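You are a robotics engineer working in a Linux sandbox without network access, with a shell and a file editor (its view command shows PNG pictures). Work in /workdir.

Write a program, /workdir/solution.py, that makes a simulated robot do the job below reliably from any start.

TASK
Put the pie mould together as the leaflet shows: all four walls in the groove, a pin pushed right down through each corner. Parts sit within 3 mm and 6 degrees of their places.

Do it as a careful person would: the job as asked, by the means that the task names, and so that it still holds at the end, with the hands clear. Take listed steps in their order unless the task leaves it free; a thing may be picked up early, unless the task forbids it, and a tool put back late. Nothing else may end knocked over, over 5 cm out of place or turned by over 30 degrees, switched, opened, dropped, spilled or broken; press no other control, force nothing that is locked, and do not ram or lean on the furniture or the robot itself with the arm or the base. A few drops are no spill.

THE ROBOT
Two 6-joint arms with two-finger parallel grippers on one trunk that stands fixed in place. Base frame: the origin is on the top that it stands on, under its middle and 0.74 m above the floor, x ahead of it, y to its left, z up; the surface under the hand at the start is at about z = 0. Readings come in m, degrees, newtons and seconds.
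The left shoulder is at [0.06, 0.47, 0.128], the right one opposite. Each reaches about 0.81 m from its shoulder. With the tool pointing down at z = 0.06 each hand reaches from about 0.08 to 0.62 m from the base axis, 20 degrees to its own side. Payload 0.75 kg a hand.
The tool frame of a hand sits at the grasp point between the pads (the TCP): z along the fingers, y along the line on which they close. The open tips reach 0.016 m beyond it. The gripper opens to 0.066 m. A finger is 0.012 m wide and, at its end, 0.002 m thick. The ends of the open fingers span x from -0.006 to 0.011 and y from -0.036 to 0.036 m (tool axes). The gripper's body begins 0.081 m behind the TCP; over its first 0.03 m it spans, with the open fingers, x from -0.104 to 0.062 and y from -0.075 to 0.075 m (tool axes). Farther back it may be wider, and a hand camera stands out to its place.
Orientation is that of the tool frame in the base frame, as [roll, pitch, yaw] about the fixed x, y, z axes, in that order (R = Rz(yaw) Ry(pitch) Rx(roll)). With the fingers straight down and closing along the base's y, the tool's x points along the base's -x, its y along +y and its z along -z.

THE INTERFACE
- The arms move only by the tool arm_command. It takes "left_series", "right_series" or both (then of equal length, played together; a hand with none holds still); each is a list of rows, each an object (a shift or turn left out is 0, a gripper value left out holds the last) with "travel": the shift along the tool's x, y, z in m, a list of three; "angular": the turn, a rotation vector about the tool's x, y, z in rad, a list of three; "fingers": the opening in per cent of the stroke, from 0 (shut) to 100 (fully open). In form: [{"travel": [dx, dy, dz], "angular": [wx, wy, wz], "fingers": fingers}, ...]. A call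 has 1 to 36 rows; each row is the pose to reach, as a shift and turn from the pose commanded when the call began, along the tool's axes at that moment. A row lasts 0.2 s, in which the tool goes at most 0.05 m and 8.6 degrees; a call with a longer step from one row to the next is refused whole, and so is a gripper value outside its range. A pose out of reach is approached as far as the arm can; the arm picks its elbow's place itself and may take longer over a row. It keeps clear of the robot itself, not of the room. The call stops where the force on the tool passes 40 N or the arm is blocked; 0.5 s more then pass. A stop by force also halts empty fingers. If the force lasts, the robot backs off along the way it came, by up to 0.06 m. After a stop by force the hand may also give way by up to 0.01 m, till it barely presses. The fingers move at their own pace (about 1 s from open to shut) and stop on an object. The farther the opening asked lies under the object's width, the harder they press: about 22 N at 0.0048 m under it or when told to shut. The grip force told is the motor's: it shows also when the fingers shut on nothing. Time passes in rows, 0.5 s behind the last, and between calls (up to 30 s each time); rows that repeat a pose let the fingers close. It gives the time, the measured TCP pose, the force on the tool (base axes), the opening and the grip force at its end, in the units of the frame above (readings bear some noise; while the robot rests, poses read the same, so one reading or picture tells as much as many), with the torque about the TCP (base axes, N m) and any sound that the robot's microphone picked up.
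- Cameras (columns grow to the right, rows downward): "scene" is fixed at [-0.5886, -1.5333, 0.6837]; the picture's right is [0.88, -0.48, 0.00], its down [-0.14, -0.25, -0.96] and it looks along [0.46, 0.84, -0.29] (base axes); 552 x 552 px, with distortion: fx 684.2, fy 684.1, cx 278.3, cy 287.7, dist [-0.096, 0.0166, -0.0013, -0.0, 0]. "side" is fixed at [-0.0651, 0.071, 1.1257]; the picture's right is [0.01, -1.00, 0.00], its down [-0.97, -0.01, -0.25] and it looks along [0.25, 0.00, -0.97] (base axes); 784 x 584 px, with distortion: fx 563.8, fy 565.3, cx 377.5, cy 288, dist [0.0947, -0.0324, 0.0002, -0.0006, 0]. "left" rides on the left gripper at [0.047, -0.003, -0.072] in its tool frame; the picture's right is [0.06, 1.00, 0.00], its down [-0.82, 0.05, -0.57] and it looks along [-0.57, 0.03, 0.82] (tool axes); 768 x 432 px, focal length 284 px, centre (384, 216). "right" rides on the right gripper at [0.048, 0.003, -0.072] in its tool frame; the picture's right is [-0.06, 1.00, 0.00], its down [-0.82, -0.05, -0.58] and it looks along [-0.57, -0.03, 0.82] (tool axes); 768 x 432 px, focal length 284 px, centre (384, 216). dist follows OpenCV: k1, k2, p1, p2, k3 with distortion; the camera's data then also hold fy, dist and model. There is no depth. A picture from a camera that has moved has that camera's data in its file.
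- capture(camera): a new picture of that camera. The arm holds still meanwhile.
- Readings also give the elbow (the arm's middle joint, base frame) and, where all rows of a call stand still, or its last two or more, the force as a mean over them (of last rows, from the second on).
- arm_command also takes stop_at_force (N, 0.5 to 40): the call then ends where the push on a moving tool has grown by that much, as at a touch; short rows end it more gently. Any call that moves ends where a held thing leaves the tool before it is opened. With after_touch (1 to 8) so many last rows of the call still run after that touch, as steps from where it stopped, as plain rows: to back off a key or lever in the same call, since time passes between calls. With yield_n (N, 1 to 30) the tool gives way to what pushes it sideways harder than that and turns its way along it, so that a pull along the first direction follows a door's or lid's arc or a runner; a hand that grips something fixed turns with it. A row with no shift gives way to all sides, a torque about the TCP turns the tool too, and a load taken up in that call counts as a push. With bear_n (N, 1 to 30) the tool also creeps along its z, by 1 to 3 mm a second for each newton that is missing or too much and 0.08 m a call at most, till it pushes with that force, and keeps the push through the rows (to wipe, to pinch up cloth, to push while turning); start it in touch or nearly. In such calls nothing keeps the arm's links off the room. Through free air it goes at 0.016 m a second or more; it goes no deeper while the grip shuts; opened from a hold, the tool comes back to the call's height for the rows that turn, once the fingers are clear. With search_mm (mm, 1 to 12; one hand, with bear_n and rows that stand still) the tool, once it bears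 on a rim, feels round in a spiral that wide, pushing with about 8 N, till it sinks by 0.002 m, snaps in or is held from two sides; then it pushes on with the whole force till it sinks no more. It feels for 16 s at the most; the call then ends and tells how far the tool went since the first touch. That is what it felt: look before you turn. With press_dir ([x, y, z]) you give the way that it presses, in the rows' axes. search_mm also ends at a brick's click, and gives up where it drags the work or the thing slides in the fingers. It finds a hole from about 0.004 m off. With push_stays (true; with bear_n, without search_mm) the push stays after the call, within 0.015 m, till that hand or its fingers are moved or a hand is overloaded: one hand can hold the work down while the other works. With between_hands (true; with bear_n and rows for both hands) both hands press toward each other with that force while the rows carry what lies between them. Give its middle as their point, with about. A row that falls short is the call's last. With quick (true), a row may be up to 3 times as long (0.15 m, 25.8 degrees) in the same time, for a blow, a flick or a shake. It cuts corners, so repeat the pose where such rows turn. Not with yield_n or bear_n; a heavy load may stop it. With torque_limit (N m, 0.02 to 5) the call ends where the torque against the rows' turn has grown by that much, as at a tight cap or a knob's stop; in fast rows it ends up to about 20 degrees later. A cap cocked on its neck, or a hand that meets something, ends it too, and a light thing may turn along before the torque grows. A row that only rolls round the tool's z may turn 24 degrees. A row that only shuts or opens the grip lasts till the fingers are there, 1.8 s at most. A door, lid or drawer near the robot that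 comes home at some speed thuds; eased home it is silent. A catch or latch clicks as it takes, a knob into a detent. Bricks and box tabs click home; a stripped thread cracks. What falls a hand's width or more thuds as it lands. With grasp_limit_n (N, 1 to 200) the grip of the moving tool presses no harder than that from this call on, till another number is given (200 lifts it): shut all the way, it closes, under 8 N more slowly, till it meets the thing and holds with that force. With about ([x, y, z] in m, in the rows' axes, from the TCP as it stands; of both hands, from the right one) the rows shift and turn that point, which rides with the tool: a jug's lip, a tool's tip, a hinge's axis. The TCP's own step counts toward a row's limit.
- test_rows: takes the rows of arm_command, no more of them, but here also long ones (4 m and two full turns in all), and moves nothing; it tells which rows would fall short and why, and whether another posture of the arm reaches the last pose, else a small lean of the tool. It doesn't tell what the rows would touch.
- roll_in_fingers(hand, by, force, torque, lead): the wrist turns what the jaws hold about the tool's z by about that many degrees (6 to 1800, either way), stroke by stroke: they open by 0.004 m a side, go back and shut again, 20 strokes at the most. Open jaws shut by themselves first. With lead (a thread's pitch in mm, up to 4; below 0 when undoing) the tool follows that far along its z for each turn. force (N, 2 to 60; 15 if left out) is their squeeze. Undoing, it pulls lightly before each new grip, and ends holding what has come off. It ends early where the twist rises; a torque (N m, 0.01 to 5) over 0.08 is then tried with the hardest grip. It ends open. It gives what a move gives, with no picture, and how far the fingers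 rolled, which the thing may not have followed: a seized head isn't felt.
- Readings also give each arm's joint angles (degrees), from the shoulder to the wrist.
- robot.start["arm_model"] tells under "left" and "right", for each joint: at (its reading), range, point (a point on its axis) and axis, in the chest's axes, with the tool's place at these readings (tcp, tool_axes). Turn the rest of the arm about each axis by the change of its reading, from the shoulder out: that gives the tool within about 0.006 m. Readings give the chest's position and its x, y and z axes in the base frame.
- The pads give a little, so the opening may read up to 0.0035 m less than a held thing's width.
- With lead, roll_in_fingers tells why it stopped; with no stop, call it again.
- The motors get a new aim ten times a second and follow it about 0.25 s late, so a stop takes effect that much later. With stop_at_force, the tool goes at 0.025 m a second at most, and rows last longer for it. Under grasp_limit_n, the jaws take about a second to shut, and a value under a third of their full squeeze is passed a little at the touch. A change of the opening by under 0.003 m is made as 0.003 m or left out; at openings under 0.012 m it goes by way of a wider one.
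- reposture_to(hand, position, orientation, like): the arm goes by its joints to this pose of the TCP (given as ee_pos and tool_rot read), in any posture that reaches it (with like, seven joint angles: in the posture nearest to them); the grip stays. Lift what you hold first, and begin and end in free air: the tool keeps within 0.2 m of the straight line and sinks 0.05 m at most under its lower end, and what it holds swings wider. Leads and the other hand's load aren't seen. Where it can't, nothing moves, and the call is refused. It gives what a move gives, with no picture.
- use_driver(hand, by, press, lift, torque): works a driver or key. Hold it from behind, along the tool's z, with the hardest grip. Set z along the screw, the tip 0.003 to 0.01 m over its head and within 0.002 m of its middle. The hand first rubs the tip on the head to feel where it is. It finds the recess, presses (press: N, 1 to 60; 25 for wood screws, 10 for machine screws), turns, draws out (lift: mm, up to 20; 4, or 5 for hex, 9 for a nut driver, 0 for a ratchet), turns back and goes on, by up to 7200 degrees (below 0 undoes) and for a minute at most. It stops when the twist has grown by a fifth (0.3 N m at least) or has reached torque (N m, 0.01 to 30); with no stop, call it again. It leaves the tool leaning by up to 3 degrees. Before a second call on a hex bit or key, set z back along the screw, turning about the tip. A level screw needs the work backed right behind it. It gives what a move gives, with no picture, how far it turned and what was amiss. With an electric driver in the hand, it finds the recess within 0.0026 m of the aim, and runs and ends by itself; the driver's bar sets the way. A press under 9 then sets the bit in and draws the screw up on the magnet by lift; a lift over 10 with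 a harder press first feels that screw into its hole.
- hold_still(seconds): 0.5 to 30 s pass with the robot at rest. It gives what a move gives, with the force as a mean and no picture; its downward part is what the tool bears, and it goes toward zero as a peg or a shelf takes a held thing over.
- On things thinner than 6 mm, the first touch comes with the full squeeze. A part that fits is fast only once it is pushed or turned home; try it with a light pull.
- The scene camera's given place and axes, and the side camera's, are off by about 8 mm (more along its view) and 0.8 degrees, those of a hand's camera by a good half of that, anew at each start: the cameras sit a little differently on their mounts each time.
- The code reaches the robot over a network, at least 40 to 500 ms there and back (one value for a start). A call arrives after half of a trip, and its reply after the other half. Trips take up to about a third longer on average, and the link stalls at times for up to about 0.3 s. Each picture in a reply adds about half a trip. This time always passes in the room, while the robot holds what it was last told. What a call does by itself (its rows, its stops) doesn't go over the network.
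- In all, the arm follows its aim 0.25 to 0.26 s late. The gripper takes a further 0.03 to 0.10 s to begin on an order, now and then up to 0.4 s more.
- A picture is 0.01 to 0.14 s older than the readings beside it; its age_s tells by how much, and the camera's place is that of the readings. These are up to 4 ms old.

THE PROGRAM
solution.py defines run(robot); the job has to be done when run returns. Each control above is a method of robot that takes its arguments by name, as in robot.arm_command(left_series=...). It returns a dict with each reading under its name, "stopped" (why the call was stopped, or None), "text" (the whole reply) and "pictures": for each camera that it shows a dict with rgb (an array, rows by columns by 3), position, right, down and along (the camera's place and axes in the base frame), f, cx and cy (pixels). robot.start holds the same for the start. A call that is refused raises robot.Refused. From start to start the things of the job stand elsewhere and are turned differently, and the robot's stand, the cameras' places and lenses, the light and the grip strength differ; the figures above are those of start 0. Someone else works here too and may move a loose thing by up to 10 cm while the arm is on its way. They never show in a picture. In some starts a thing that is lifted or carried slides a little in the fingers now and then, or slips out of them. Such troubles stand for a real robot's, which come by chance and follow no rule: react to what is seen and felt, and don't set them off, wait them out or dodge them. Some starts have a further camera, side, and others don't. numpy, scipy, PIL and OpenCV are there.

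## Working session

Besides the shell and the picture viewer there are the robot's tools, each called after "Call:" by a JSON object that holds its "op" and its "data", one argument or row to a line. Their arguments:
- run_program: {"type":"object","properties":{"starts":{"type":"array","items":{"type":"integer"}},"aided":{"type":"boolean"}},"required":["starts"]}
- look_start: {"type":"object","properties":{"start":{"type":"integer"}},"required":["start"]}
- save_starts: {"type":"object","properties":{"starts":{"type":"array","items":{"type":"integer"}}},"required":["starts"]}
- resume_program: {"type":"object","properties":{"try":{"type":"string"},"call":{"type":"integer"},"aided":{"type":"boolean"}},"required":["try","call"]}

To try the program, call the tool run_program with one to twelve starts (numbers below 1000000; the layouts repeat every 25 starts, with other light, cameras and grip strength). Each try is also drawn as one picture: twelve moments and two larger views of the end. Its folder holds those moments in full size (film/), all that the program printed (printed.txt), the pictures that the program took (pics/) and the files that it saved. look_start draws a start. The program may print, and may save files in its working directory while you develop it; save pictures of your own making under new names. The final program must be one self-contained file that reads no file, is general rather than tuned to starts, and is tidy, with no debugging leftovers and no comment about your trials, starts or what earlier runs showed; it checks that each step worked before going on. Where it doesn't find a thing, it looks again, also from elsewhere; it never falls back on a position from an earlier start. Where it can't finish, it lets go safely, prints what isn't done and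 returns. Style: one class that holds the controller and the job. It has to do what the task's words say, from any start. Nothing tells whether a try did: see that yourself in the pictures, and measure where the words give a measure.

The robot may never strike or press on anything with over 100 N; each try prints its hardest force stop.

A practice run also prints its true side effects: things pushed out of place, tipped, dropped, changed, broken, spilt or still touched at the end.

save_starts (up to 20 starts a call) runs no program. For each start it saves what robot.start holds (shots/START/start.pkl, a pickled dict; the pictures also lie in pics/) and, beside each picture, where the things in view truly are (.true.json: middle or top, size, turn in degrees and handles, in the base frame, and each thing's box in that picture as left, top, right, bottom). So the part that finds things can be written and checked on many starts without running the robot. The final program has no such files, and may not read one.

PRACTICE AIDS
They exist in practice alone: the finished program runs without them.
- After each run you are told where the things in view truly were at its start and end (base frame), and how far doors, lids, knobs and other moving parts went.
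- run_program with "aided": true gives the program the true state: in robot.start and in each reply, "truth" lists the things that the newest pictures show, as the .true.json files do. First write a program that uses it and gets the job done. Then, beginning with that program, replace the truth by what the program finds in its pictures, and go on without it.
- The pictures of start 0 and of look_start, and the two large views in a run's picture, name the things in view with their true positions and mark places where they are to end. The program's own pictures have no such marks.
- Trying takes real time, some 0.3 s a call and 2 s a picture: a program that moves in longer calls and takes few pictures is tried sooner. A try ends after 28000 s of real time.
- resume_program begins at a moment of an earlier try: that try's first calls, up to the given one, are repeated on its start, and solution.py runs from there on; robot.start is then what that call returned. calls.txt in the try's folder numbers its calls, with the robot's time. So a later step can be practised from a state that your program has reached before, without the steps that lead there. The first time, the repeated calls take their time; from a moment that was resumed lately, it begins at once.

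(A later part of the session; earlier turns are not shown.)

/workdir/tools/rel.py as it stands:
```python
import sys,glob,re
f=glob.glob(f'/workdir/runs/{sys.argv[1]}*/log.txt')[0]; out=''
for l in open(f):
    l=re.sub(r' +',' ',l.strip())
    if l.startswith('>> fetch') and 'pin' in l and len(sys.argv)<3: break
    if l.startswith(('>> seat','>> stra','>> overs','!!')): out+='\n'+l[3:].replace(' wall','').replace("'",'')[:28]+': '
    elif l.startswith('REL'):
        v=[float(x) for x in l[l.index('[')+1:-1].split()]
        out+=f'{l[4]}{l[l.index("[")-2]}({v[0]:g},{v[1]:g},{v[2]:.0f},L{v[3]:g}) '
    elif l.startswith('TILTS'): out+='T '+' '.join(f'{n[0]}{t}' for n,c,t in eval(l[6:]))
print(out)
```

```bash
cd /workdir; for k in 59 55 52 51; do echo == $k; python tools/rel.py 021_start$k; done
```

```text
== 59

seat_wall right short 1: s1(0,-5.6,45,L-1.3) s1(-0.1,1.7,34,L0.4) s1(1.1,1.1,20,L-0.2) s1(0.3,5.6,10,L1.3) 
SETBACK short 1 does not go : 
seat_wall right short 1: s1(1.7,4.4,47,L1) s1(0.1,-1.9,34,L-0.1) s1(-0.3,0,19,L0.1) s1(0.3,0.5,1,L0) T s0
seat_wall right short 2: s2(-5.4,-2.1,50,L0.2) s2(0.3,-0.1,33,L-0.5) s2(-3,-0.6,17,L-0.7) s2(7.1,-5.9,11,L-2.1) 
SETBACK short 2 does not go : 
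seat_wall right short 2: s2(-5.3,6,47,L1.4) s2(-0.4,0.3,34,L0.1) s2(-1.5,0.2,20,L-0.1) s2(1.3,-12.4,13,L-2.7) 
SETBACK short 2 does not go : 
seat_wall right short 2: s2(1.1,1.7,51,L0.6) s2(1,0.9,34,L0.1) s2(0.1,-0.5,20,L0.2) s2(-0.9,-13.6,13,L-3.1) 
SETBACK short 2 does not go : 
seat_wall right short 2: s2(4.1,1.1,50,L0.3) s2(-0.7,0.4,34,L0.1) s2(0.6,-0.5,22,L-0.2) s2(-13,-16.4,13,L-2.7) 
SETBACK short 2 does not go : 
seat_wall right short 2: s2(6.8,4.8,40,L1.5) s2(-0,0.2,32,L-0.2) s2(-0.4,0.9,19,L0.1) s2(0.4,-0.1,-0,L0.2) T s0 s0
oversee left [short 1, short: s1(0.4,-0,0,L-0) s2(0.5,-0,-0,L-0.1) T s0 s0
seat_wall left long 1: l1(1.2,11.5,86,L-0.3) l1(-0,7.7,58,L-0.2) l1(-0.7,9.1,18,L0.1) l1(-1.2,-0.3,20,L-0.3) l1(1.1,0.5,2,L0.3) T s6 l0 s0
oversee left [short 1, short: s1(1.2,-0.1,0,L-5.6) s2(0.7,0,0,L-0.1) l1(1.1,0,-0,L-0) T s6 l0 s0
seat_wall left long 2: l2(-7.3,6.3,81,L-0.3) l2(-0.8,9.6,56,L0.2) l2(1.1,8.9,20,L0.1) l2(1.3,0.6,17,L-0.1) l2(1.3,0.5,-0,L0) T s6 l0 s0 l2
oversee right [short 1, shor: s1(1,0,0,L-5.5) s2(-0.2,0,0,L-0) l1(1.2,0,0,L0) l2(-0.7,0,0,L-2.1) T s6 l0 s0 l2
straighten short 1: s1(1.1,0,0,L-5.6) s1(1,0,0,L-5.6) s1(0.4,-0.6,0,L-0.2) T s0 l0 s0 l2
oversee right [short 1, shor: s1(1,0,0,L0.1) s2(-0.3,0,0,L0.1) l1(1,0,0,L-0) l2(-0.8,0,0,L-2.1) T s0 l0 s0 l2
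== 55

seat_wall left short 1: s1(-1.8,0.6,51,L-0.6) s1(-0.3,-0.5,34,L-0) s1(0.2,-1,21,L-0.3) s1(0.8,0.4,1,L-0.1) T s0
seat_wall left short 2: s2(0.5,-0,49,L0.6) s2(-0.5,1.6,36,L0.1) s2(-1.5,-1.2,21,L-0.1) s2(-0.6,0.3,0,L-0.5) T s2 s0
oversee right [short 1, shor: s1(0.6,0,0,L-0.1) s2(-0.2,-0,0,L-0.1) T s2 s0
seat_wall right long 1: l1(-1.6,9.4,81,L-2) l1(0.2,7.9,56,L-0.4) l1(-0.4,7.3,20,L0.3) l1(-0.3,-0.2,20,L0.8) l1(4.6,1,7,L0.4) 
SETBACK long 1 does not go d: 
oversee left [short 1, short: s1(0.6,-0,0,L-4.7) s2(-0.5,0,0,L-0) T s0 s6
seat_wall right long 1: l1(-3,14,88,L-1.2) l1(0.1,10.2,55,L-0.2) l1(-0.7,7.6,18,L0.3) l1(-0.7,4.3,19,L0.6) l1(2.8,4.4,7,L0.6) 
SETBACK long 1 does not go d: 
oversee left [short 1, short: s1(0.3,-0,0,L-5.1) s2(-1.1,0.1,0,L-5.7) T s6 s6
seat_wall right long 1: l1(-3.2,15.7,88,L-1.6) l1(-0.8,9.7,55,L-0.1) l1(1.4,7.6,20,L0.4) l1(0,1,18,L0.4) l1(3.5,1.6,6,L0.4) 
SETBACK long 1 does not go d: 
oversee left [short 1, short: s1(0.9,0,0,L-3.5) s2(-0.6,-0,-0,L-2.9) T s6 s6
seat_wall right long 1: l1(3.2,12.9,88,L-1.4) l1(-1.1,7.8,54,L-0.3) l1(-0.1,7.8,19,L0.2) l1(2.8,1.2,19,L0.3) l1(1.5,1.7,5,L0.3) 
SETBACK long 1 does not go d: 
oversee left [short 1, short: s1(1.2,-0.1,0,L-2.2) s2(-0.9,-0,-0,L-2.4) T s6 s6
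seat_wall right long 1: l1(3.2,13.1,90,L-1.4) l1(0.2,8.3,55,L-0.3) l1(0.1,8.5,19,L-0) l1(0.1,-2.3,20,L0.3) l1(1.4,1.4,4,L0.3) T s6 s6 l9
oversee right [short 1, shor: s1(0.7,-0,-0,L-1.7) s2(-0,0.1,0,L-9.8) l1(2.2,0.1,0,L-9.4) T s6 s6 l9
seat_wall right long 2: l2(-1.3,12.3,87,L1.9) l2(-3.7,11.2,56,L0.2) l2(-1.4,8.8,20,L-0) l2(0,1.2,18,L0.1) l2(0.8,-1,2,L0.3) T s6 l0 s6 l9
oversee left [short 1, short: s1(0.4,-0,0,L-5.4) s2(-0.5,0,0,L-5.3) l1(-0.8,0,0,L-8.9) l2(0.7,-0,0,L0) T s6 l0 s6 l9
straighten short 2: s2(-0.5,0,0,L-5.4) s2(-0.6,-0,0,L-5.5) s2(-0.4,-0.4,0,L-0) T s0 l0 s6 l9
oversee left [short 1, short: s1(0.4,-0,0,L-5.2) s2(-0.2,0,0,L0.2) l1(-1.3,0,0,L-9.1) l2(0.6,-0,0,L0) T s0 l0 s6 l9
straighten short 1: s1(0.3,-0.1,0,L-5.2) s1(0.4,-0.1,0,L-5.3) s1(0.3,0.1,1,L0) T s0 l0 s0 l9
oversee left [short 1, short: s1(0.3,-0,-0,L0) s2(-0,0,0,L0.1) l1(-0.5,0,0,L-9) l2(-0.2,-0,0,L-0) T s0 l0 s0 l9
straighten long 1: l1(-0.6,0,0,L-9) l1(-0.6,0,0,L-9) l1(-0.4,-0.5,-0,L0.4) T s0 l0 s0 l0
oversee left [short 1, short: s1(0.5,0,-0,L0.1) s2(-0.6,-0,0,L0.3) l1(-0.4,-0,0,L-0) l2(-0.2,-0,0,L-0) T s0 l0 s0 l0
== 52

seat_wall right short 1: s1(5,-0.9,45,L-0.8) s1(-0.4,-0.2,34,L0.2) s1(-0.3,1.1,19,L0.1) s1(-0.2,0.8,1,L0.3) T s6
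seat_wall right short 2: s2(1.3,-3.4,51,L-1.1) s2(0,1,34,L0.3) s2(-0.4,1.2,21,L0.1) s2(-0.6,-0.3,0,L0.3) T s6 s6
oversee left [short 1, short: s1(-0.1,-0,0,L6.1) s2(-0.6,0,0,L2.8) T s6 s6
straighten short 1: s1(0.2,-0,0,L6.1) s1(0.2,-0,0,L6) s1(-0,0.5,0,L-0.8) s1(-0.1,0.3,0,L-0.5) T s0 s6
oversee left [short 1, short: s1(-0.6,-0,0,L-0) s2(-0.6,0,0,L2.9) T s0 s6
straighten short 2: s2(-0.7,-0,0,L2.9) s2(-0.7,-0,0,L2.9) s2(-0.4,1,-0,L0.8) s2(-0.3,0.6,-0,L0.3) T s6 s0
oversee left [short 1, short: s1(-0.4,0,0,L0) s2(-0.5,-0,0,L0.1) T s6 s0
seat_wall left long 1: l1(2.4,8.5,83,L0.7) l1(1.8,9.5,55,L0) l1(1.2,9,18,L0.6) l1(-1.1,3.2,16,L0.5) l1(3.7,-0.3,5,L0.4) 
SETBACK long 1 does not go d: 
oversee right [short 1, shor: s1(0.2,-0,-0,L0.1) s2(-0.4,-0,-0,L-2.2) T s6 s6
seat_wall left long 1: 
SETBACK the base is not wher: 
oversee right [short 1, shor: s1(0.6,-0,-0,L0) s2(-0.2,0,0,L-2.2) T s6 s6
seat_wall left long 1: l1(-10.2,16,90,L0.2) l1(0.8,9.5,56,L0.1) l1(-0.6,9.1,18,L0.8) l1(-1.1,2,17,L-0) l1(4,-0.4,5,L0.4) 
SETBACK long 1 does not go d: 
oversee right [short 1, shor: s1(0.6,-0,-0,L0) s2(-0.3,-0,-0,L-2.2) T s6 s6
seat_wall left long 1: 
SETBACK the base is not wher: 
oversee right [short 1, shor: s1(0.6,0,0,L0.1) s2(-0.3,-0,0,L-2.2) T s6 s6
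seat_wall left long 1: l1(-8.7,14.8,88,L-0.1) l1(-3.6,9.1,57,L-0.1) l1(-0,9.3,19,L0.8) l1(-1.6,0.9,18,L-0.2) l1(-0.8,-1.1,3,L0.4) T s0 l4 s10
oversee left [short 1, short: s1(0.7,-0.1,0,L0.1) s2(-0.6,0.1,0,L-10.1) l1(-0.2,-0,0,L0) T s0 l4 s10
seat_wall left long 2: l2(-6.2,10.8,78,L-0.8) l2(1.7,9.3,56,L-0.4) l2(2.6,8.8,20,L0.2) l2(0.7,0.7,18,L0.3) l2(1.5,1.6,6,L0.7) 
SETBACK long 2 does not go d: 
oversee right [short 1, shor: s1(0.6,0,0,L-0) s2(0,-0.1,0,L-8.8) l1(0,-0,-0,L0) T s0 l4 s10
seat_wall left long 2: l2(3.1,8.9,83,L-0.7) l2(1.2,8,55,L-0.3) l2(-0.8,9.9,19,L0.1) l2(-0.2,0.4,18,L0) l2(-0.5,-0.7,1,L0.4) T s0 l4 s9 l0
oversee right [short 1, shor: s1(0.5,0,0,L-0.5) s2(-0.8,-0,0,L-8.3) l1(2.6,-0,0,L0.8) l2(-0.6,0,0,L0.1) T s0 l4 s9 l0
straighten short 2: s2(-0.7,-0.1,0,L-8.3) s2(-0.7,-0,0,L-8.3) s2(0.2,2,0,L0.6) s2(-0.1,2.3,0,L0.5) T s6 l0 s0 l0
oversee right [short 1, shor: s1(0.4,0,0,L-5.3) s2(-0.6,0,-0,L-0) l1(1.3,0,-0,L0) l2(-1,0,0,L0) T s6 l0 s0 l0
straighten short 1: s1(0.4,0,0,L-5.4) s1(0.5,0,0,L-5.4) s1(1,0.4,0,L0.8) s1(0.1,0.6,0,L0.1) T s2 l0 s0 l0
oversee right [short 1, shor: s1(-0.1,0,0,L-2) s2(-0.7,0,0,L0) l1(1.3,0,0,L-0) l2(-0.9,0,0,L0) T s2 l0 s0 l0
== 51

seat_wall right short 1: s1(1.2,-2.4,45,L-0.5) s1(1,1,33,L0.1) s1(0.7,0.9,19,L-0.1) s1(0.8,-0.5,0,L0) T s0
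seat_wall right short 2: s2(-3.5,0.1,48,L-0.1) s2(-0.3,0.6,34,L0) s2(0.5,-0.4,21,L-0.1) s2(0.7,-4.1,10,L-0.5) 
SETBACK short 2 does not go : 
seat_wall right short 2: s2(-1.5,-1,50,L-0.3) s2(0.2,0.1,34,L-0.2) s2(0,-0.1,20,L0) s2(0.1,0.2,-0,L0.1) T s0 s0
oversee left [short 1, short: s1(0.8,-0.1,0,L-0) s2(-0,-0,-0,L-0.2) T s0 s0
seat_wall left long 1: l1(3.8,10.8,89,L-0.2) l1(-0.6,8.2,55,L-0.3) l1(0.2,7.7,21,L0.2) l1(-0.3,-1.4,17,L-0.5) l1(1.2,-1.3,4,L0.3) 
SETBACK long 1 does not go d: 
oversee right [short 1, shor: s1(0.8,0,0,L0.1) s2(-0.3,-0.1,0,L-0) T s0 s0
seat_wall left long 1: l1(-4.2,10,91,L-0.9) l1(-1.1,11.2,56,L-0.2) l1(-0.3,6.5,21,L0.2) l1(-0.6,0.9,17,L0) l1(-0.3,-0.6,1,L0.4) T s0 l0 s0
oversee left [short 1, short: s1(0.8,-0.1,0,L-0.1) s2(-0.5,-0,-0,L-0.1) l1(-0.2,0,-0,L0) T s0 l0 s0
seat_wall left long 2: l2(-5.8,10.9,85,L0.2) l2(-0.6,8.6,55,L-0.2) l2(-0.9,7.8,18,L-0.4) l2(-2.2,-1.3,18,L-0.2) l2(-0.2,-0.9,1,L0.7) l2(-1.4,-0.8,3,L0.8) l2(-1.9,-1.1,5,L0.5) 
SETBACK long 2 does not go d: 
oversee right [short 1, shor: s1(0,0,0,L-5.3) s2(0.5,-0.1,0,L-5.5) l1(-0.3,0,0,L0) T s6 l0 s6
seat_wall left long 2: l2(5.7,3.9,86,L-0.3) l2(0.1,9.1,55,L0.2) l2(-2.1,8.8,20,L0.4) l2(5.2,4.5,25,L1.2) l2(-0.3,0.3,1,L0.2) T s6 l0 s6 l3
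oversee right [short 1, shor: s1(-0,0,0,L-5.9) s2(0.6,-0,0,L-5.4) l1(-0.1,0,0,L0) l2(-0.2,-0,0,L2.3) T s6 l0 s6 l3
straighten short 2: s2(0.6,-0.1,0,L-5.5) s2(0.6,-0.1,0,L-5.5) s2(0.3,0.8,0,L-0.3) T s6 l0 s0 l0
oversee right [short 1, shor: s1(-0.3,0,0,L-4.8) s2(0.8,0,-0,L0) l1(-0.6,0,-0,L0) l2(-0.2,0,0,L-0) T s6 l0 s0 l0
straighten short 1: s1(-0,-0,0,L-4.9) s1(-0,-0,0,L-5) s1(-0,-0.8,0,L-0.6) T s6 l0 s0 l0
oversee right [short 1, shor: s1(-0.2,0,0,L-4.8) s2(1,0,0,L0) l1(-0.6,0,0,L0) l2(-0.1,0,0,L0) T s6 l0 s0 l0
straighten short 1: s1(-0.3,0,0,L-4.9) s1(-0.2,-0,0,L-5) s1(-0.3,-1.4,0,L-0.7) s1(-0.4,-0.4,-0,L0.1) T s0 l0 s0 l0
oversee right [short 1, shor: s1(-0.1,0,-0,L0.4) s2(1,0,0,L0) l1(-0.4,0,0,L-0) l2(-0.2,-0,0,L-0) T s0 l0 s0 l0
```

```bash
cd /workdir; awk '/seat_wall right short wall 2/{n++} n>=1&&n<=2' runs/021_start59/log.txt | tr -s ' ' | cut -c1-130 | head -70
```

```text
>> seat_wall right short wall 2
 f r 17 err [ 4.2 2.8 0.9 0.2 -0.8 -0.3] [ 0.6 -0.6 0.6] 0.0021 z 0.136 e 109 
 search r base merit 1.22 m 0.64 n 320 at [116. -41.] 72
 o26 r base m 0.63 n 320 |x| 1.1 d [ 2.2 2.3 1.7 0.2 -0.6 -0.1] 
 o26 r short wall 2 m 0.28 n 68 |x| 1.8 d [-2.9 0.2 -1.9 -0.3 -0.5 0.3] BAD
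REL short wall 2 [-5.4 -2.1 49.6 0.2 0.9 -0.2]
 f r 4 err [ 3.3 -0.6 0.4 -0.4 -1. 0.4] [-0.1 0.3 1.4] 0.0021 z 0.122 e 111 
 f r 3 err [-2.1 -0.7 -1.5 0.1 0.2 0.4] [-0.7 2.5 -0.7] 0.0021 z 0.120 e 112 
 f r 3 err [ 0. 0. -1.2 0.3 -0.2 -0.2] [-1.2 -2.1 -1.4] 0.0021 z 0.120 e 112 
 o27 r base m 0.70 n 265 |x| 0.6 d [-0.1 -0.1 0.2 0.1 0.1 0. ] 
 o27 r short wall 2 m 0.26 n 65 |x| 1.6 d [-4.4 1.3 -1.8 0.5 1.5 0.4] BAD
REL short wall 2 [ 0.3 -0.1 33.3 -0.5 0.1 -0.2]
 f r 4 err [ 1.5 1.2 2. 0.2 -0.2 -0.6] [-0.9 1.2 5.4] 0.0021 z 0.109 e 113 
 f r 3 err [ 0.6 2.3 1.6 0.5 -0. 0. ] [-0.2 1. 6.2] 0.0021 z 0.109 e 113 
 f r 3 err [-1.3 1.4 1.1 0.3 0.1 0.2] [0.1 1.2 6.8] 0.0021 z 0.108 e 113 
 o28 r base m 0.69 n 253 |x| 0.9 d [0.3 0.3 0.1 0.3 0. 0. ] 
 o28 r short wall 2 m 0.37 n 67 |x| 2.4 d [-4.6 -0. -3.6 -0.4 0.2 0.6] 
REL short wall 2 [-3. -0.6 17.3 -0.7 0.3 0.7]
 f r 3 err [ 0.9 -0.4 -0.5 -0. -0.2 0.4] [0.5 0.4 6.9] 0.0021 z 0.108 e 113 
 f r 3 err [ 0.4 -0.4 -0. -0. -0. 0.1] [0.8 1.6 7.8] 0.0021 z 0.108 e 113 
 f r 3 err [-0.6 -0.2 -0.3 -0. 0.1 0. ] [0. 1.3 7.4] 0.0021 z 0.108 e 113 
 f r 3 err [-0.7 -0.3 -0.1 -0.1 0. 0.1] [-0.2 0.8 7.3] 0.0021 z 0.107 e 113 
 trim True [-0.7 -0.2 -1.6 0.7 0.2 0.1]
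 f r 10 err [-5.7 7.6 13.9 2.2 0.2 0.5] [-2.7 -1.1 23.9] 0.0025 z 0.103 e 114 
 o29 r base m 0.63 n 204 |x| 0.5 d [-0.1 0.7 -0. 0. 0.1 -0.1] 
 o29 r short wall 2 m 0.12 n 66 |x| 0.7 d [-0.1 0.5 -0.1 0.2 0.1 0.3] BAD
REL short wall 2 [ 7.1 -5.9 11.4 -2.1 -0.9 0.6]
!! SETBACK short wall 2 does not go down into the groove
truth [('mould', [0.12, -0.044, 0.007], -108.0, 0), ('short', [0.149, 0.043, 0.044], -18.0, 0), ('long ', [0.111, 0.23, 0.052], -5
 f r 13 err [ 4.5 -0.9 -0. 0. -0. -1. ] [ 0.1 -0.5 -2.7] 0.0021 z 0.184 e 103 
>> seat_wall right short wall 2
 f r 5 err [-0. -4.2 -2.9 -0.8 0.1 0.2] [0.4 0.6 0.8] 0.0021 z 0.138 e 109 
 search r base merit 1.06 m 0.60 n 311 at [117. -41.] 72
 o30 r base m 0.61 n 311 |x| 0.6 d [ 1.4 -0.4 0.8 0. -0.2 -0.1] 
 o30 r short wall 2 m 0.36 n 62 |x| 1.6 d [-4.4 0.8 0.1 0.4 1.2 0.4] 
REL short wall 2 [-5.3 6. 47.1 1.4 1.3 0.7]
 f r 4 err [ 0.4 -0.4 -0.9 -0.2 -0. -0.5] [0.2 0.4 0.3] 0.0021 z 0.125 e 111 
 o31 r base m 0.68 n 250 |x| 0.5 d [-0. 0.2 0.1 -0.2 -0. 0.1] 
 o31 r short wall 2 m 0.35 n 64 |x| 0.9 d [ 0.2 0. -0.3 -0.1 -0.2 0. ] 
REL short wall 2 [-0.4 0.3 33.9 0.1 -0.3 -0.5]
 f r 4 err [ 1.6 -0.4 -0.1 0. 0. -0.1] [0.2 0.4 0.9] 0.0021 z 0.111 e 112 
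 o32 r base m 0.72 n 222 |x| 0.8 d [ 0.3 0. 0.1 0.2 0.1 -0. ] 
 o32 r short wall 2 m 0.34 n 62 |x| 0.6 d [ 0.1 0.1 -0.1 0. -0.1 0. ] 
REL short wall 2 [-1.5 0.2 19.6 -0.1 0. -0.1]
 f r 3 err [-3. -0.2 -1.2 -0.2 0.3 -0.1] [ 0.5 -0.6 0.4] 0.0021 z 0.110 e 112 
 f r 3 err [-1.7 0.2 -0.4 0.1 0.4 0.1] [1.1 0.1 0.4] 0.0021 z 0.109 e 112 
 f r 3 err [ 0.8 -0.1 -0.3 -0. -0.2 0. ] [-0.6 -1.2 -0.2] 0.0021 z 0.109 e 112 
 f r 3 err [ 0.6 -0.2 -0.1 -0.1 -0.2 -0.5] [ 0.2 -0.8 0.5] 0.0021 z 0.109 e 112 
 trim True [ 0.6 -0.3 -0.4 0. -0.4 -0.5]
 f r 10 err [ 2.1 11.7 15.9 2.6 -0.3 -0.4] [ 0.3 0.9 20.4] 0.0027 z 0.105 e 113 
 o33 r base m 0.62 n 241 |x| 0.6 d [-0.3 0.7 0. 0.3 0. 0.1] 
 o33 r short wall 2 m 0.14 n 69 |x| 1.3 d [ 0.3 -0.5 0. 0.1 -0.1 0.2] BAD
REL short wall 2 [ 1.3 -12.4 13.3 -2.7 -0.2 -0.5]
!! SETBACK short wall 2 does not go down into the groove
truth [('mould', [0.121, -0.043, 0.007], -108.0, 0), ('short', [0.149, 0.044, 0.044], -18.0, 0), ('long ', [0.111, 0.23, 0.052], -
 f r 12 err [ 1.2 0.4 0.2 -0. -0.2 -0.6] [ 0.6 0.3 -1.5] 0.0021 z 0.184 e 102 
```

```bash
cd /workdir; awk '/seat_wall right long wall 1/{n++} n==1' runs/021_start55/log.txt | tr -s ' ' | cut -c1-130 | head -42
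```

```text
>> seat_wall right long wall 1
 f r 31 err [ 1.4 -1.4 -9.6 -1.3 -0.8 -0.4] [ 0.4 -1. 0.4] 0.0025 z 0.166 e 62 
 search r base merit 1.24 m 0.78 n 151 at [194. 56.] 33
 o31 r base m 0.77 n 149 |x| 1.6 d [ 3.6 -2.6 0.8 0.2 -0.5 0.1] 
 o31 r long wall 1 m 0.49 n 88 |x| 1.2 d [ 0.8 -0.4 -1. -0.3 -0.1 -0.3] 
REL long wall 1 [-1.6 9.4 80.8 -2. 0.6 -0.7]
 f r 6 err [ 0.8 -0.6 0.2 -0.2 -0.3 -0.1] [-0.4 4.7 -0.5] 0.0025 z 0.141 e 70 
 o32 r base m 0.80 n 140 |x| 0.7 d [ 0.3 0.1 0.6 0.1 0. -0.1] 
 o32 r long wall 1 m 0.48 n 88 |x| 0.2 d [ 0. -0. -0. 0. 0. -0.] 
REL long wall 1 [ 0.2 7.9 55.7 -0.4 -0.2 -0. ]
 f r 7 err [ 0.3 -1. 1.2 0.1 -0.1 0.1] [0.2 0.1 0.4] 0.0025 z 0.106 e 75 
 o33 r base m 0.78 n 72 |x| 1.8 d [ 0.1 0.6 1.5 -0.2 0.1 -0.2] 
 o33 r long wall 1 m 0.48 n 88 |x| 0.2 d [ 0. 0.1 -0. 0.1 -0. -0. ] 
REL long wall 1 [-0.4 7.3 20. 0.3 -0.4 0.3]
 f r 3 err [ 0.4 0.5 -1.6 0. -0.1 0.2] [-1.5 1.2 2.2] 0.0025 z 0.105 e 75 
 f r 3 err [ 1. 0.4 0.2 0.1 -0.1 0. ] [-0.3 0.4 1.6] 0.0025 z 0.105 e 75 
 f r 3 err [ 1.4 0.7 0.1 0.2 -0. -0.1] [-0.9 0.8 3.1] 0.0025 z 0.104 e 75 
 f r 3 err [ 2.3 -0.6 0.3 0. -0.2 -0.1] [0. 0.1 2.2] 0.0025 z 0.104 e 75 
 trim False [ 2.3 -0.7 -2.1 0.9 0.3 -0.1]
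 f r 7 err [ 0.1 -0.2 2.3 0.2 0.3 -0.1] [ 0. 4.6 -1.5] 0.0025 z 0.107 e 76 
 o34 r base m 0.77 n 116 |x| 0.9 d [ 0.1 0. 0.1 -0.4 0.2 0. ] 
 o34 r long wall 1 m 0.45 n 88 |x| 0.4 d [-0.1 0.1 0. 0. 0. 0. ] 
REL long wall 1 [-0.3 -0.2 20.5 0.8 -0. -0.2]
 f r 3 err [ 0.1 -0.6 -0. -0. 0.1 -0.3] [ 0.9 4.5 -1.6] 0.0025 z 0.107 e 76 
 f r 3 err [ 2.1 0.2 0.8 0.1 -0.5 0. ] [-0.6 4.1 -0.8] 0.0025 z 0.108 e 77 
 f r 3 err [-0.5 -1.3 -0.6 -0.2 0.1 -0.2] [ 0.3 2.3 -1.8] 0.0025 z 0.106 e 77 
 f r 3 err [ 1.3 -0.8 0.5 -0.1 -0.3 0. ] [ 0.4 3.6 -1.5] 0.0025 z 0.107 e 77 
 trim False [ 1.3 -0.8 3.2 0.7 0.1 0. ]
 f r 12 err [ 3.6 2.6 9.1 1. -0.6 -0.1] [-0.2 -1.9 6.9] 0.0025 z 0.093 e 77 
 o35 r base m 0.75 n 69 |x| 0.5 d [-0.2 -0.5 -0. -0. 0.2 0.1] 
 o35 r long wall 1 m 0.41 n 79 |x| 0.9 d [-0.4 0.4 -0.3 -0. 0.2 0.5] 
REL long wall 1 [ 4.6 1. 7.2 0.4 -1. 0.2]
!! SETBACK long wall 1 does not go down into the groove
truth [('mould', [0.194, 0.06, 0.007], 33.0, 0), ('short', [0.117, 0.009, 0.044], 124.0, 0), ('long ', [0.25, -0.264, 0.052], 100.
 f r 13 err [-2.5 -0.6 -1.9 -0.4 0.3 0.6] [-0.3 0.9 -2.8] 0.0025 z 0.177 e 66 
>> oversee left ['short wall 1', 'short wall 2']
 f r 36 err [-0.7 4. 1.4 1.9 -0.9 1. ] [1.5 0.8 0.7] 0.0025 z 0.301 e 100 
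 f l 25 err [-5.8 -6.1 1. -0.2 0.2 0.2] [-2.1 2.1 -1. ] 0.0659 z 0.187 e 81 
 search l base merit 1.21 m 0.55 n 461 at [191. 57.] 33
 o36 l base m 0.55 n 461 |x| 1.5 d [0.2 1.1 0.4 0.4 0.9 0.2] 
 o36 l short wall 1 m 0.57 n 97 |x| 1.4 d [ 0. -0. 0.1 -4.6 0. -0. ] 
 o36 l short wall 2 m 0.52 n 101 |x| 0.3 d [-0.4 0. 0. -0. 0. -0. ] 
```

```bash
cd /workdir; cat tools/mont.py; grep -n "short wall [12] m" runs/021_start59/log.txt | tr -s ' ' | cut -c1-110 | head -50; cd runs/021_start59; python -c "
import cv2,numpy as np
ims=[cv2.imread(f'o{n:03d}.jpg')[150:800,330:1230] for n in (25,26,28,29)]
cv2.imwrite('/tmp/m.png',cv2.resize(np.vstack([np.hstack(ims[:2]),np.hstack(ims[2:])]),None,fx=.85,fy=.85,interpolation=cv2.INTER_AREA))"
```

```text
import sys,cv2,numpy as np
def mont(ims,cols,out,scale=1.0,labels=None):
    h=max(i.shape[0] for i in ims); w=max(i.shape[1] for i in ims)
    rows=(len(ims)+cols-1)//cols
    M=np.zeros((rows*h,cols*w,3),np.uint8)
    for k,i in enumerate(ims):
        i=i.copy()
        if labels: cv2.putText(i,str(labels[k]),(5,22),0,0.7,(0,255,255),2)
        M[(k//cols)*h:(k//cols)*h+i.shape[0],(k%cols)*w:(k%cols)*w+i.shape[1]]=i
    if scale!=1: M=cv2.resize(M,None,fx=scale,fy=scale,interpolation=cv2.INTER_AREA if scale<1 else cv2.INTER_CUBIC)
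    cv2.imwrite(out,M)
if __name__=='__main__':
    out=sys.argv[1]; cols=int(sys.argv[2]); sc=float(sys.argv[3])
    mont([cv2.imread(f) for f in sys.argv[4:]],cols,out,sc,[f.split('/')[-1][:-4] for f in sys.argv[4:]])
53: o10 r short wall 1 m 0.69 n 99 |x| 0.1 d [ 0. -0. 0. -0. -0. -0.] 
56: o11 r short wall 1 m 0.58 n 99 |x| 0.4 d [ 0.1 0.1 0. 0. -0.1 -0. ] 
59: o12 r short wall 1 m 0.58 n 94 |x| 0.5 d [ 0. 0. 0.1 0. -0. 0. ] 
67: o13 r short wall 1 m 0.59 n 65 |x| 0.1 d [-0.1 -0.2 0.1 -0.1 0. -0.1] 
73: o14 r short wall 1 m 0.54 n 65 |x| 0.2 d [ 0. -0. -0.1 -0. -0. -0.1] 
79: o15 r short wall 1 m 0.56 n 65 |x| 0.2 d [-0. -0. 0. 0. 0. 0.] 
84: o16 r short wall 1 m 0.52 n 64 |x| 0.1 d [ 0. 0. 0. -0. -0. -0.] 
92: o17 r short wall 1 m 0.56 n 65 |x| 0.8 d [ 0.1 0.4 0. 0.4 -0.1 -0.1] 
101: o18 r short wall 1 m 0.54 n 66 |x| 1.1 d [-1. -0.3 -1.3 -0.4 0.6 0.1] 
106: o19 r short wall 1 m 0.51 n 67 |x| 0.5 d [-0.1 -0. -0.4 -0. 0.1 0. ] 
111: o20 r short wall 1 m 0.50 n 67 |x| 0.2 d [-0. -0. -0.2 -0. 0. -0. ] 
116: o21 r short wall 1 m 0.56 n 67 |x| 0.5 d [ 0.3 0.2 -0.2 0. -0.2 0. ] 
126: o22 r short wall 2 m 0.66 n 96 |x| 0.3 d [-0. -0.1 0.1 -0. 0. -0. ] 
133: o23 r short wall 2 m 0.56 n 98 |x| 0.5 d [ 0. 0. 0.1 0. -0. 0. ] 
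136: o24 r short wall 2 m 0.51 n 101 |x| 0.7 d [-0. -0. 0.2 0. -0. 0. ] 
144: o25 r short wall 2 m 0.29 n 65 |x| 2.1 d [-4.7 1. -0.8 0.3 1.8 0.3] BAD
150: o26 r short wall 2 m 0.28 n 68 |x| 1.8 d [-2.9 0.2 -1.9 -0.3 -0.5 0.3] BAD
156: o27 r short wall 2 m 0.26 n 65 |x| 1.6 d [-4.4 1.3 -1.8 0.5 1.5 0.4] BAD
162: o28 r short wall 2 m 0.37 n 67 |x| 2.4 d [-4.6 -0. -3.6 -0.4 0.2 0.6] 
171: o29 r short wall 2 m 0.12 n 66 |x| 0.7 d [-0.1 0.5 -0.1 0.2 0.1 0.3] BAD
180: o30 r short wall 2 m 0.36 n 62 |x| 1.6 d [-4.4 0.8 0.1 0.4 1.2 0.4] 
184: o31 r short wall 2 m 0.35 n 64 |x| 0.9 d [ 0.2 0. -0.3 -0.1 -0.2 0. ] 
188: o32 r short wall 2 m 0.34 n 62 |x| 0.6 d [ 0.1 0.1 -0.1 0. -0.1 0. ] 
197: o33 r short wall 2 m 0.14 n 69 |x| 1.3 d [ 0.3 -0.5 0. 0.1 -0.1 0.2] BAD
206: o34 r short wall 2 m 0.36 n 60 |x| 0.5 d [-0.4 0.5 -0.2 0.4 0. -0. ] 
210: o35 r short wall 2 m 0.35 n 60 |x| 0.5 d [ 0.1 -0.1 -0.1 -0. -0.1 0. ] 
214: o36 r short wall 2 m 0.32 n 60 |x| 0.5 d [ 0.1 0.1 -0. 0. -0.1 -0. ] 
223: o37 r short wall 2 m 0.14 n 68 |x| 1.4 d [-0.1 -0.4 0. 0.1 0.1 0.3] BAD
232: o38 r short wall 2 m 0.36 n 61 |x| 0.4 d [ 0.4 0.1 -0.5 0.1 -0.4 0. ] 
236: o39 r short wall 2 m 0.37 n 60 |x| 0.4 d [ 0.1 -0.1 0. -0. -0.1 0. ] 
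244: o40 r short wall 2 m 0.25 n 60 |x| 0.2 d [ 0. 0. 0. 0. -0. 0.] BAD
253: o41 r short wall 2 m 0.25 n 71 |x| 1.7 d [ 0.3 0.9 0.1 0.1 -0. -0.4] BAD
262: o42 r short wall 2 m 0.59 n 62 |x| 2.3 d [ 3.3 -0.9 -2.6 -0.2 0.2 -0.6] 
267: o43 r short wall 2 m 0.52 n 62 |x| 0.5 d [ 0. -0.1 -0.1 -0. 0. -0.1] 
272: o44 r short wall 2 m 0.52 n 64 |x| 0.3 d [ 0. -0. -0.1 -0. -0. -0. ] 
281: o45 r short wall 2 m 0.56 n 66 |x| 1.0 d [ 0.2 0.4 -0. 0.5 -0.2 -0.2] 
292: o46 l short wall 1 m 0.56 n 93 |x| 0.3 d [ 0.1 -0. 0. -0. 0. 0. ] 
293: o46 l short wall 2 m 0.62 n 100 |x| 0.2 d [ 0.1 -0. -0. -0.1 0. -0. ] 
358: o56 l short wall 1 m 0.56 n 86 |x| 1.8 d [ 0.8 -0.1 0. -5.6 0. -0. ] 
359: o56 l short wall 2 m 0.61 n 75 |x| 0.1 d [ 0.1 0. 0. -0. -0. 0. ] 
428: o66 r short wall 1 m 0.60 n 55 |x| 1.6 d [-0.2 0. 0.1 -5.6 0. -0. ] 
429: o66 r short wall 2 m 0.65 n 58 |x| 0.8 d [-0.9 0. 0. -0. -0. 0. ] 
441: o67 r short wall 1 m 0.70 n 54 |x| 0.3 d [ 0.1 0. 0. -0. 0. -0. ] 
447: o68 r short wall 1 m 0.68 n 59 |x| 0.6 d [-0.3 0. -0. -0.1 -0. 0.1] 
456: o69 r short wall 1 m 0.45 n 33 |x| 0.4 d [-0.5 -0.1 -0.2 -0. 0.4 -0.2] 
466: o70 r short wall 1 m 0.59 n 60 |x| 0.5 d [ 0.6 0. 0. 0.1 0. -0. ] 
467: o70 r short wall 2 m 0.58 n 66 |x| 0.3 d [-0.1 0.1 0. 0.1 0. 0.1] 
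537: o81 r short wall 2 m 0.59 n 65 |x| 0.5 d [-0.6 0. 0. 0. 0. 0. ] 
```

View /tmp/m.png

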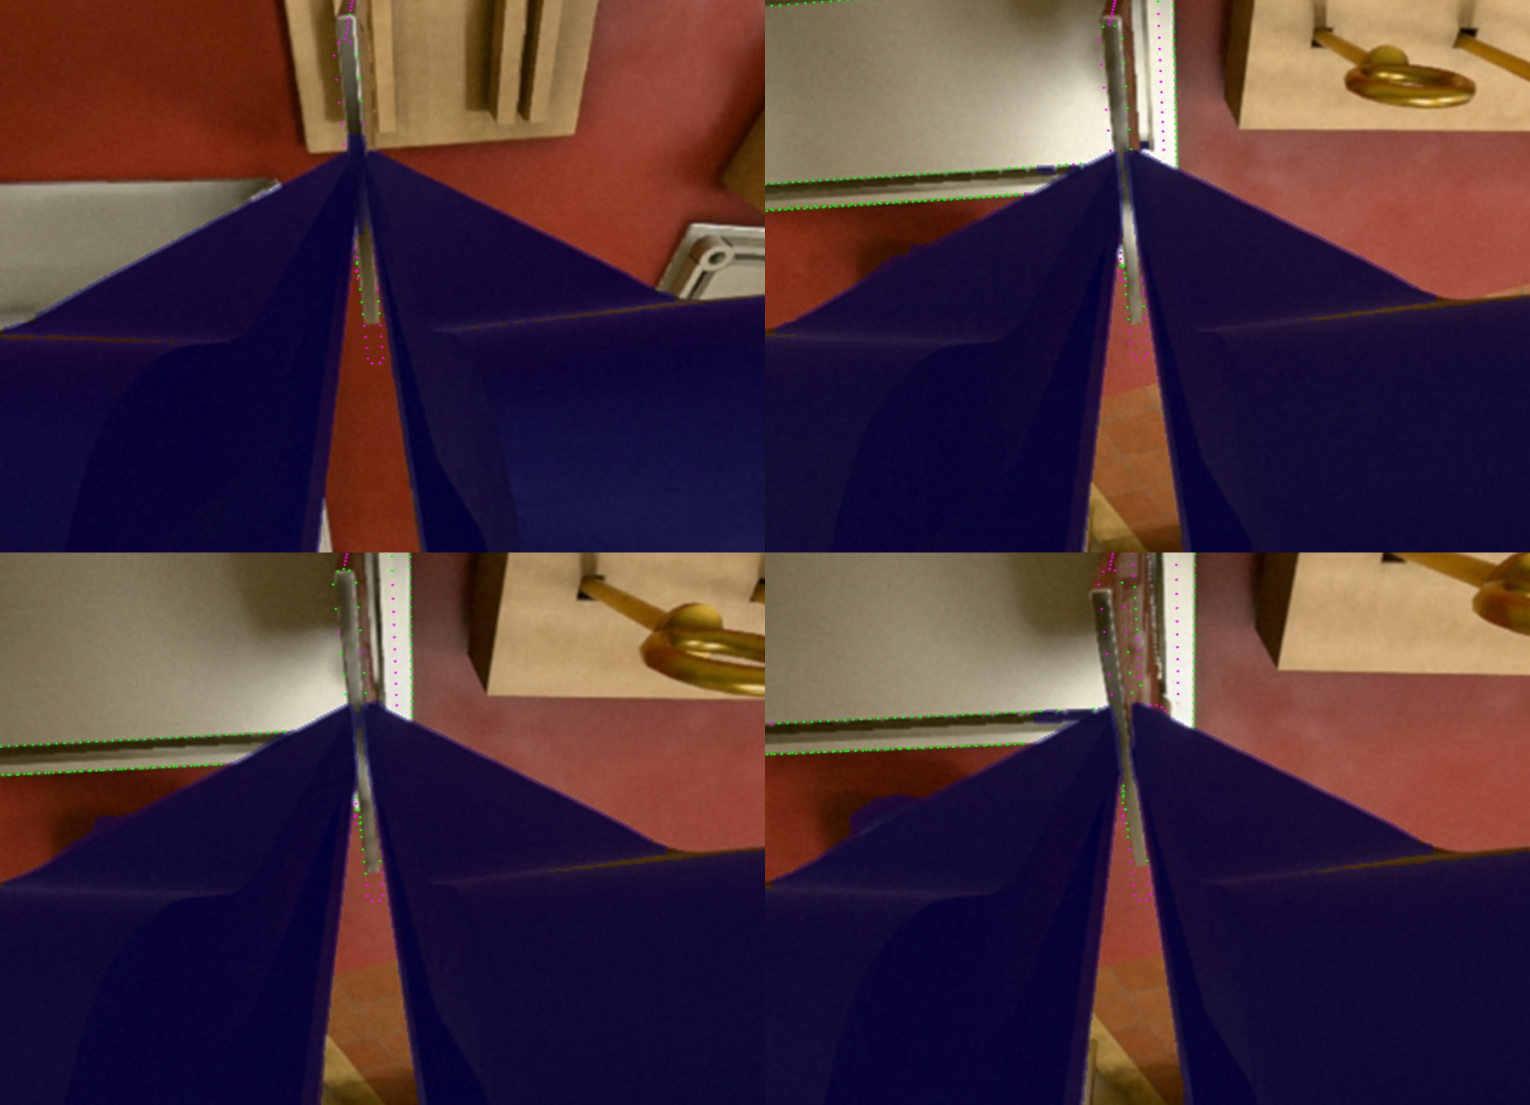

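```bash
cd /workdir; for k in 57 58; do tail -14 runs/021_start$k/log.txt | tr -s ' ' | cut -c1-130; tail -5 runs/021_start$k/calls.txt | cut -c1-200; done; sed -n 137,146p runs/021_start59/log.txt | tr -s ' '
```

```text
 o95 l pin 3 m 0.37 n 57 |x| 0.3 d [-0.1 -0.1 -0. -0.1 0. 0.4] 
 f l 7 err [-0.6 0.7 0.3 -0.2 0.1 0.3] [ 0.2 -0.8 0.8] 0.0249 z 0.110 e 117 
 o96 l pin block m 0.49 n 225 |x| 1.4 d [-0.3 2.2 -0.4 0.2 -0. -0. ] 
 o96 l pin 3 m 0.36 n 67 |x| 0.3 d [-0.1 -0. -0. -0. 0.1 0.2] 
 f l 3 err [ 0.5 2.3 -1.9 0.5 -0. 0.2] [-0.2 0.3 -0.2] 0.0249 z 0.109 e 117 
 f l 3 err [-0.3 -1.9 -0. -0.4 0.2 0.1] [-0.9 -1.5 1.8] 0.0249 z 0.109 e 117 
 f l 3 err [-0.4 -1.4 -0. -0.3 0.1 0.1] [ 0.3 0.1 -0.2] 0.0249 z 0.109 e 117 
 f l 3 err [ 0.2 1.5 -0.1 0.3 -0.1 -0.2] [-0.5 0. -0.1] 0.0249 z 0.108 e 117 
 trim False [ 0.1 1. 0.6 -0.4 0.8 -0.2]
 grip l (0, 6) 0.0029 [-0.5 1.1 0.9]
!! SETBACK pin 3 has slipped out of the fingers
truth [('mould', [0.158, 0.06, 0.007], 88.0, 0), ('short', [0.153, -0.032, 0.044], 178.0, 0), ('long ', [0.195, 0.058, 0.044], 87.
truth [('mould', [0.158, 0.06, 0.007], 88.0, 0), ('short', [0.153, -0.032, 0.044], 178.0, 0), ('long ', [0.195, 0.058, 0.044], 87.
truth [('mould', [0.158, 0.06, 0.007], 88.0, 0), ('short', [0.153, -0.032, 0.044], 178.0, 0), ('long ', [0.195, 0.058, 0.044], 87.
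360 818.3 s arm_command
361 820.5 s arm_command
362 820.9 s capture
363 821.5 s capture
364 822.1 s capture
 o18 l short wall 2 m 0.76 n 99 |x| 0.5 d [ 0.1 0.1 0.2 0.1 -0. -0. ] 
 f l 9 err [ 0.8 -1.7 1.1 -0.2 -0.1 -0.3] [-0.6 -0.2 1.1] 0.0337 z 0.128 e 135 
 o19 l narrow rack m 0.71 n 237 |x| 0.5 d [ 0.4 0.4 -0.2 -0.1 -0. -0. ] 
 o19 l short wall 2 m 0.59 n 103 |x| 0.6 d [ 0.1 -0. 0.2 -0. -0. 0. ] 
 f l 7 err [ 1.5 1.3 -1.4 0.3 -0.2 -0.3] [ 1.3 -0.3 0.6] 0.0337 z 0.093 e 140 
 o20 l narrow rack m 0.65 n 226 |x| 0.5 d [ 0.2 0.7 -0.1 0. -0. -0.1] 
 o20 l short wall 2 m 0.52 n 106 |x| 0.7 d [ 0. -0.1 0.2 -0. -0. 0. ] 
 f l 3 err [ 0.1 -0.2 -0.6 -0. -0.1 -0. ] [ 0.4 -1.1 1.5] 0.0337 z 0.092 e 140 
 trim True [-0. -0.1 -0.1 0.1 0.3 -0. ]
 grip l (0, 6) 0.002 [ 2.6 -1.5 6.3]
!! SETBACK short wall 2 has slipped out of the fingers
truth [('mould', [0.185, 0.057, 0.007], 35.0, 0), ('short', [0.1, 0.276, 0.052], 95.0, 0), ('long ', [0.072, -0.167, 0.052], 123.0
truth [('mould', [0.185, 0.057, 0.007], 35.0, 0), ('short', [0.1, 0.276, 0.052], 95.0, 0), ('long ', [0.072, -0.167, 0.052], 123.0
truth [('mould', [0.185, 0.057, 0.007], 35.0, 0), ('short', [0.1, 0.276, 0.052], 95.0, 0), ('long ', [0.072, -0.167, 0.052], 123.0
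65 147.4 s arm_command
66 149.6 s arm_command
67 149.8 s capture
68 150.0 s capture
69 150.3 s capture
 f r 3 err [ 0.3 -0.7 -1.3 -0.1 -0. -0.2] [ 0.2 -0.1 0.1] 0.034 z 0.093 e 126 
 f r 3 err [-0.7 -1.6 -0.6 -0.3 0.2 -0.2] [-1.4 0.1 -0.3] 0.034 z 0.093 e 126 
 f r 3 err [-0.1 1.4 0.1 0.3 0. 0.4] [0.7 0.2 0.8] 0.034 z 0.093 e 126 
 f r 3 err [-0.5 -2. -0.4 -0.4 0.1 0.2] [-0.3 -0.3 1.6] 0.034 z 0.093 e 126 
 trim False [-0.3 -1.4 0.1 -0.3 0.7 0.2]
 grip r (0, 6) 0.0021 [ 0.1 -0.4 0.7]
 f r 15 err [ 0.6 -1.1 0.2 -0.1 0. -0.5] [-0.5 0.4 -2.3] 0.0021 z 0.153 e 118 
 o25 r short wall 2 m 0.29 n 65 |x| 2.1 d [-4.7 1. -0.8 0.3 1.8 0.3] BAD
 f r 5 err [-0. -0.6 0.5 -0. -0. -0.2] [ 0.2 0.1 -1.9] 0.0021 z 0.198 e 111 
>> seat_wall right short wall 2
```

```bash
cd /workdir; cat > tools/held.py <<'E'
import sys,glob,re
# in-hand fits after the lift and later, one line for each part
for f in sorted(glob.glob(f'/workdir/runs/{sys.argv[1]}*/log.txt')):
    out={}; held=None
    for l in open(f):
        l=re.sub(r' +',' ',l.strip())
        if l.startswith('>> fetch'): part=re.sub(r'>> fetch \w+ ','',l); held=None
        if l.startswith('grip') and '(0, 6)' in l: held=part; out.setdefault(held,[])
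        if l.startswith('grip') and '(0.0' in l: held=None
        m=re.match(r'o\d+ \w (.*) m ([\d.]+) n .*d \[(.*)\]',l)
        if held and m and m[1]==held:
            d=[abs(float(x)) for x in m[3].split()]
            out[held].append(m[2][2:]+('*' if max(d)>2 else ''))
    print(f.split('/')[-2],' | '.join(k[0]+k[-1]+' '+' '.join(v[:8]) for k,v in out.items()))
E
python tools/held.py 02
```

```text
020_start0 s1 60 56 57 55 56 | s2 61 58 53 54 58 | l1 61 67 64 64 63 57 | l2 61 56 57 62 57 58 | p1 47 25 25* 24 24 25 | p2 46 42 22 35 38 44 | p3 46 31 28 34 38 23 | p4 44 52 31 38 36 53
020_start28 s1 62 63 63 65 62 | s2 62 60 61 60 65 66 | l1 54 62 64 64 63 63 | l2 52 58 58 60 61 60 63 | p1 41 52 46 55 60 60 | p2 52 43 44 44 45 46 | p3 48 56 55 55 65 49 | p4 55 35 33 35 40 41
020_start35 s1 61 55 58 55 51 | s2 62 54 52 53 61 | l1 67 69 67 68 70 71 70 | l2 69 66 69 68 69 62 | p1 59 37 31 32 26 39 | p2 56 53 46 45 53 61 | p3 56 32 28 31 38 27 | p4 53 68 43 53 34 45
021_start51 s1 58 62 62 60 61 | s2 57 59 56 55 47 58 53 52 | l1 68 67 67 69 72 67 70 69 | l2 66 66 66 65 66 65 65 65 | p1 52 29 33 33 32 38
021_start52 s1 47 50 50 44 47 | s2 54 61 60 55 57 58 56 | l1 67 69 72 71 29 63 71* 71 | l2 53 67 65 61 65 62 66 66 | p1 39 18 22 16 20 10 | p2 37 39 31 44 48 48 | p3 37 16 17 20 25 22 | p4 45 41 37 42 45 45
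021_start54 s1 54 46* 46 46 41 51 52 | s2 56 42* 42 39 47 | l1 72 70 67 69 68 70 | l2 63 60* 59 61 58 61 64 | p1 42 50 41 46 43 57 | p2 52 41 34 38 30 31 | p3 54 50 42 44 52 69 | p4 54 34* 21 23 21 19
021_start55 s1 61 63 65 64 62 | s2 55 58 59 57 59 | l1 32* 49 48 48 45 41 40 38 | l2 66 67 68 66 63 64 | p1 44 45 33 39 26 26 | p2 45 21 24 30 27 23 | p3 50 45 31 38 39 32 | p4 43 28* 25 21* 23 28* 27* 25*
021_start56 s1 58 54 55 52 29 52 51 52 | s2 59 54 52 53 50 | l1 71 70 71 70 70 71 | l2 61 68 70 69 67 61 61 | p1 46 42 42 44 49 44 | p2 46 30 31 29 29 27 | p3 48 44 37 43 55 40 | p4 46 21 24* 30 28 25 28 28
021_start57 s1 58 58* 57 61 57 | s2 55 50 49 50 51 | l1 44 62* 61 66 62 56 59* 57 | l2 56 61 63 62 57 54 51 | p1 37 48 46 47 53 37 | p2 40 35 28 27 31 18 | p3 
021_start58 s1 63 64 63 60 61 | s2 
021_start59 s1 59 54 56 52 56 54 51 50 | s2 29* 28* 26* 37* 12 36* 35 34 | l1 59 64 65 65 63 65 | l2 59 63* 64 61 64 61 | p1 45 18* 24 22 29 31 | p2 45 26 35 36 36 35 | p3 44 20 20 21 24 24 | p4 39 46 45 46 44 23
```

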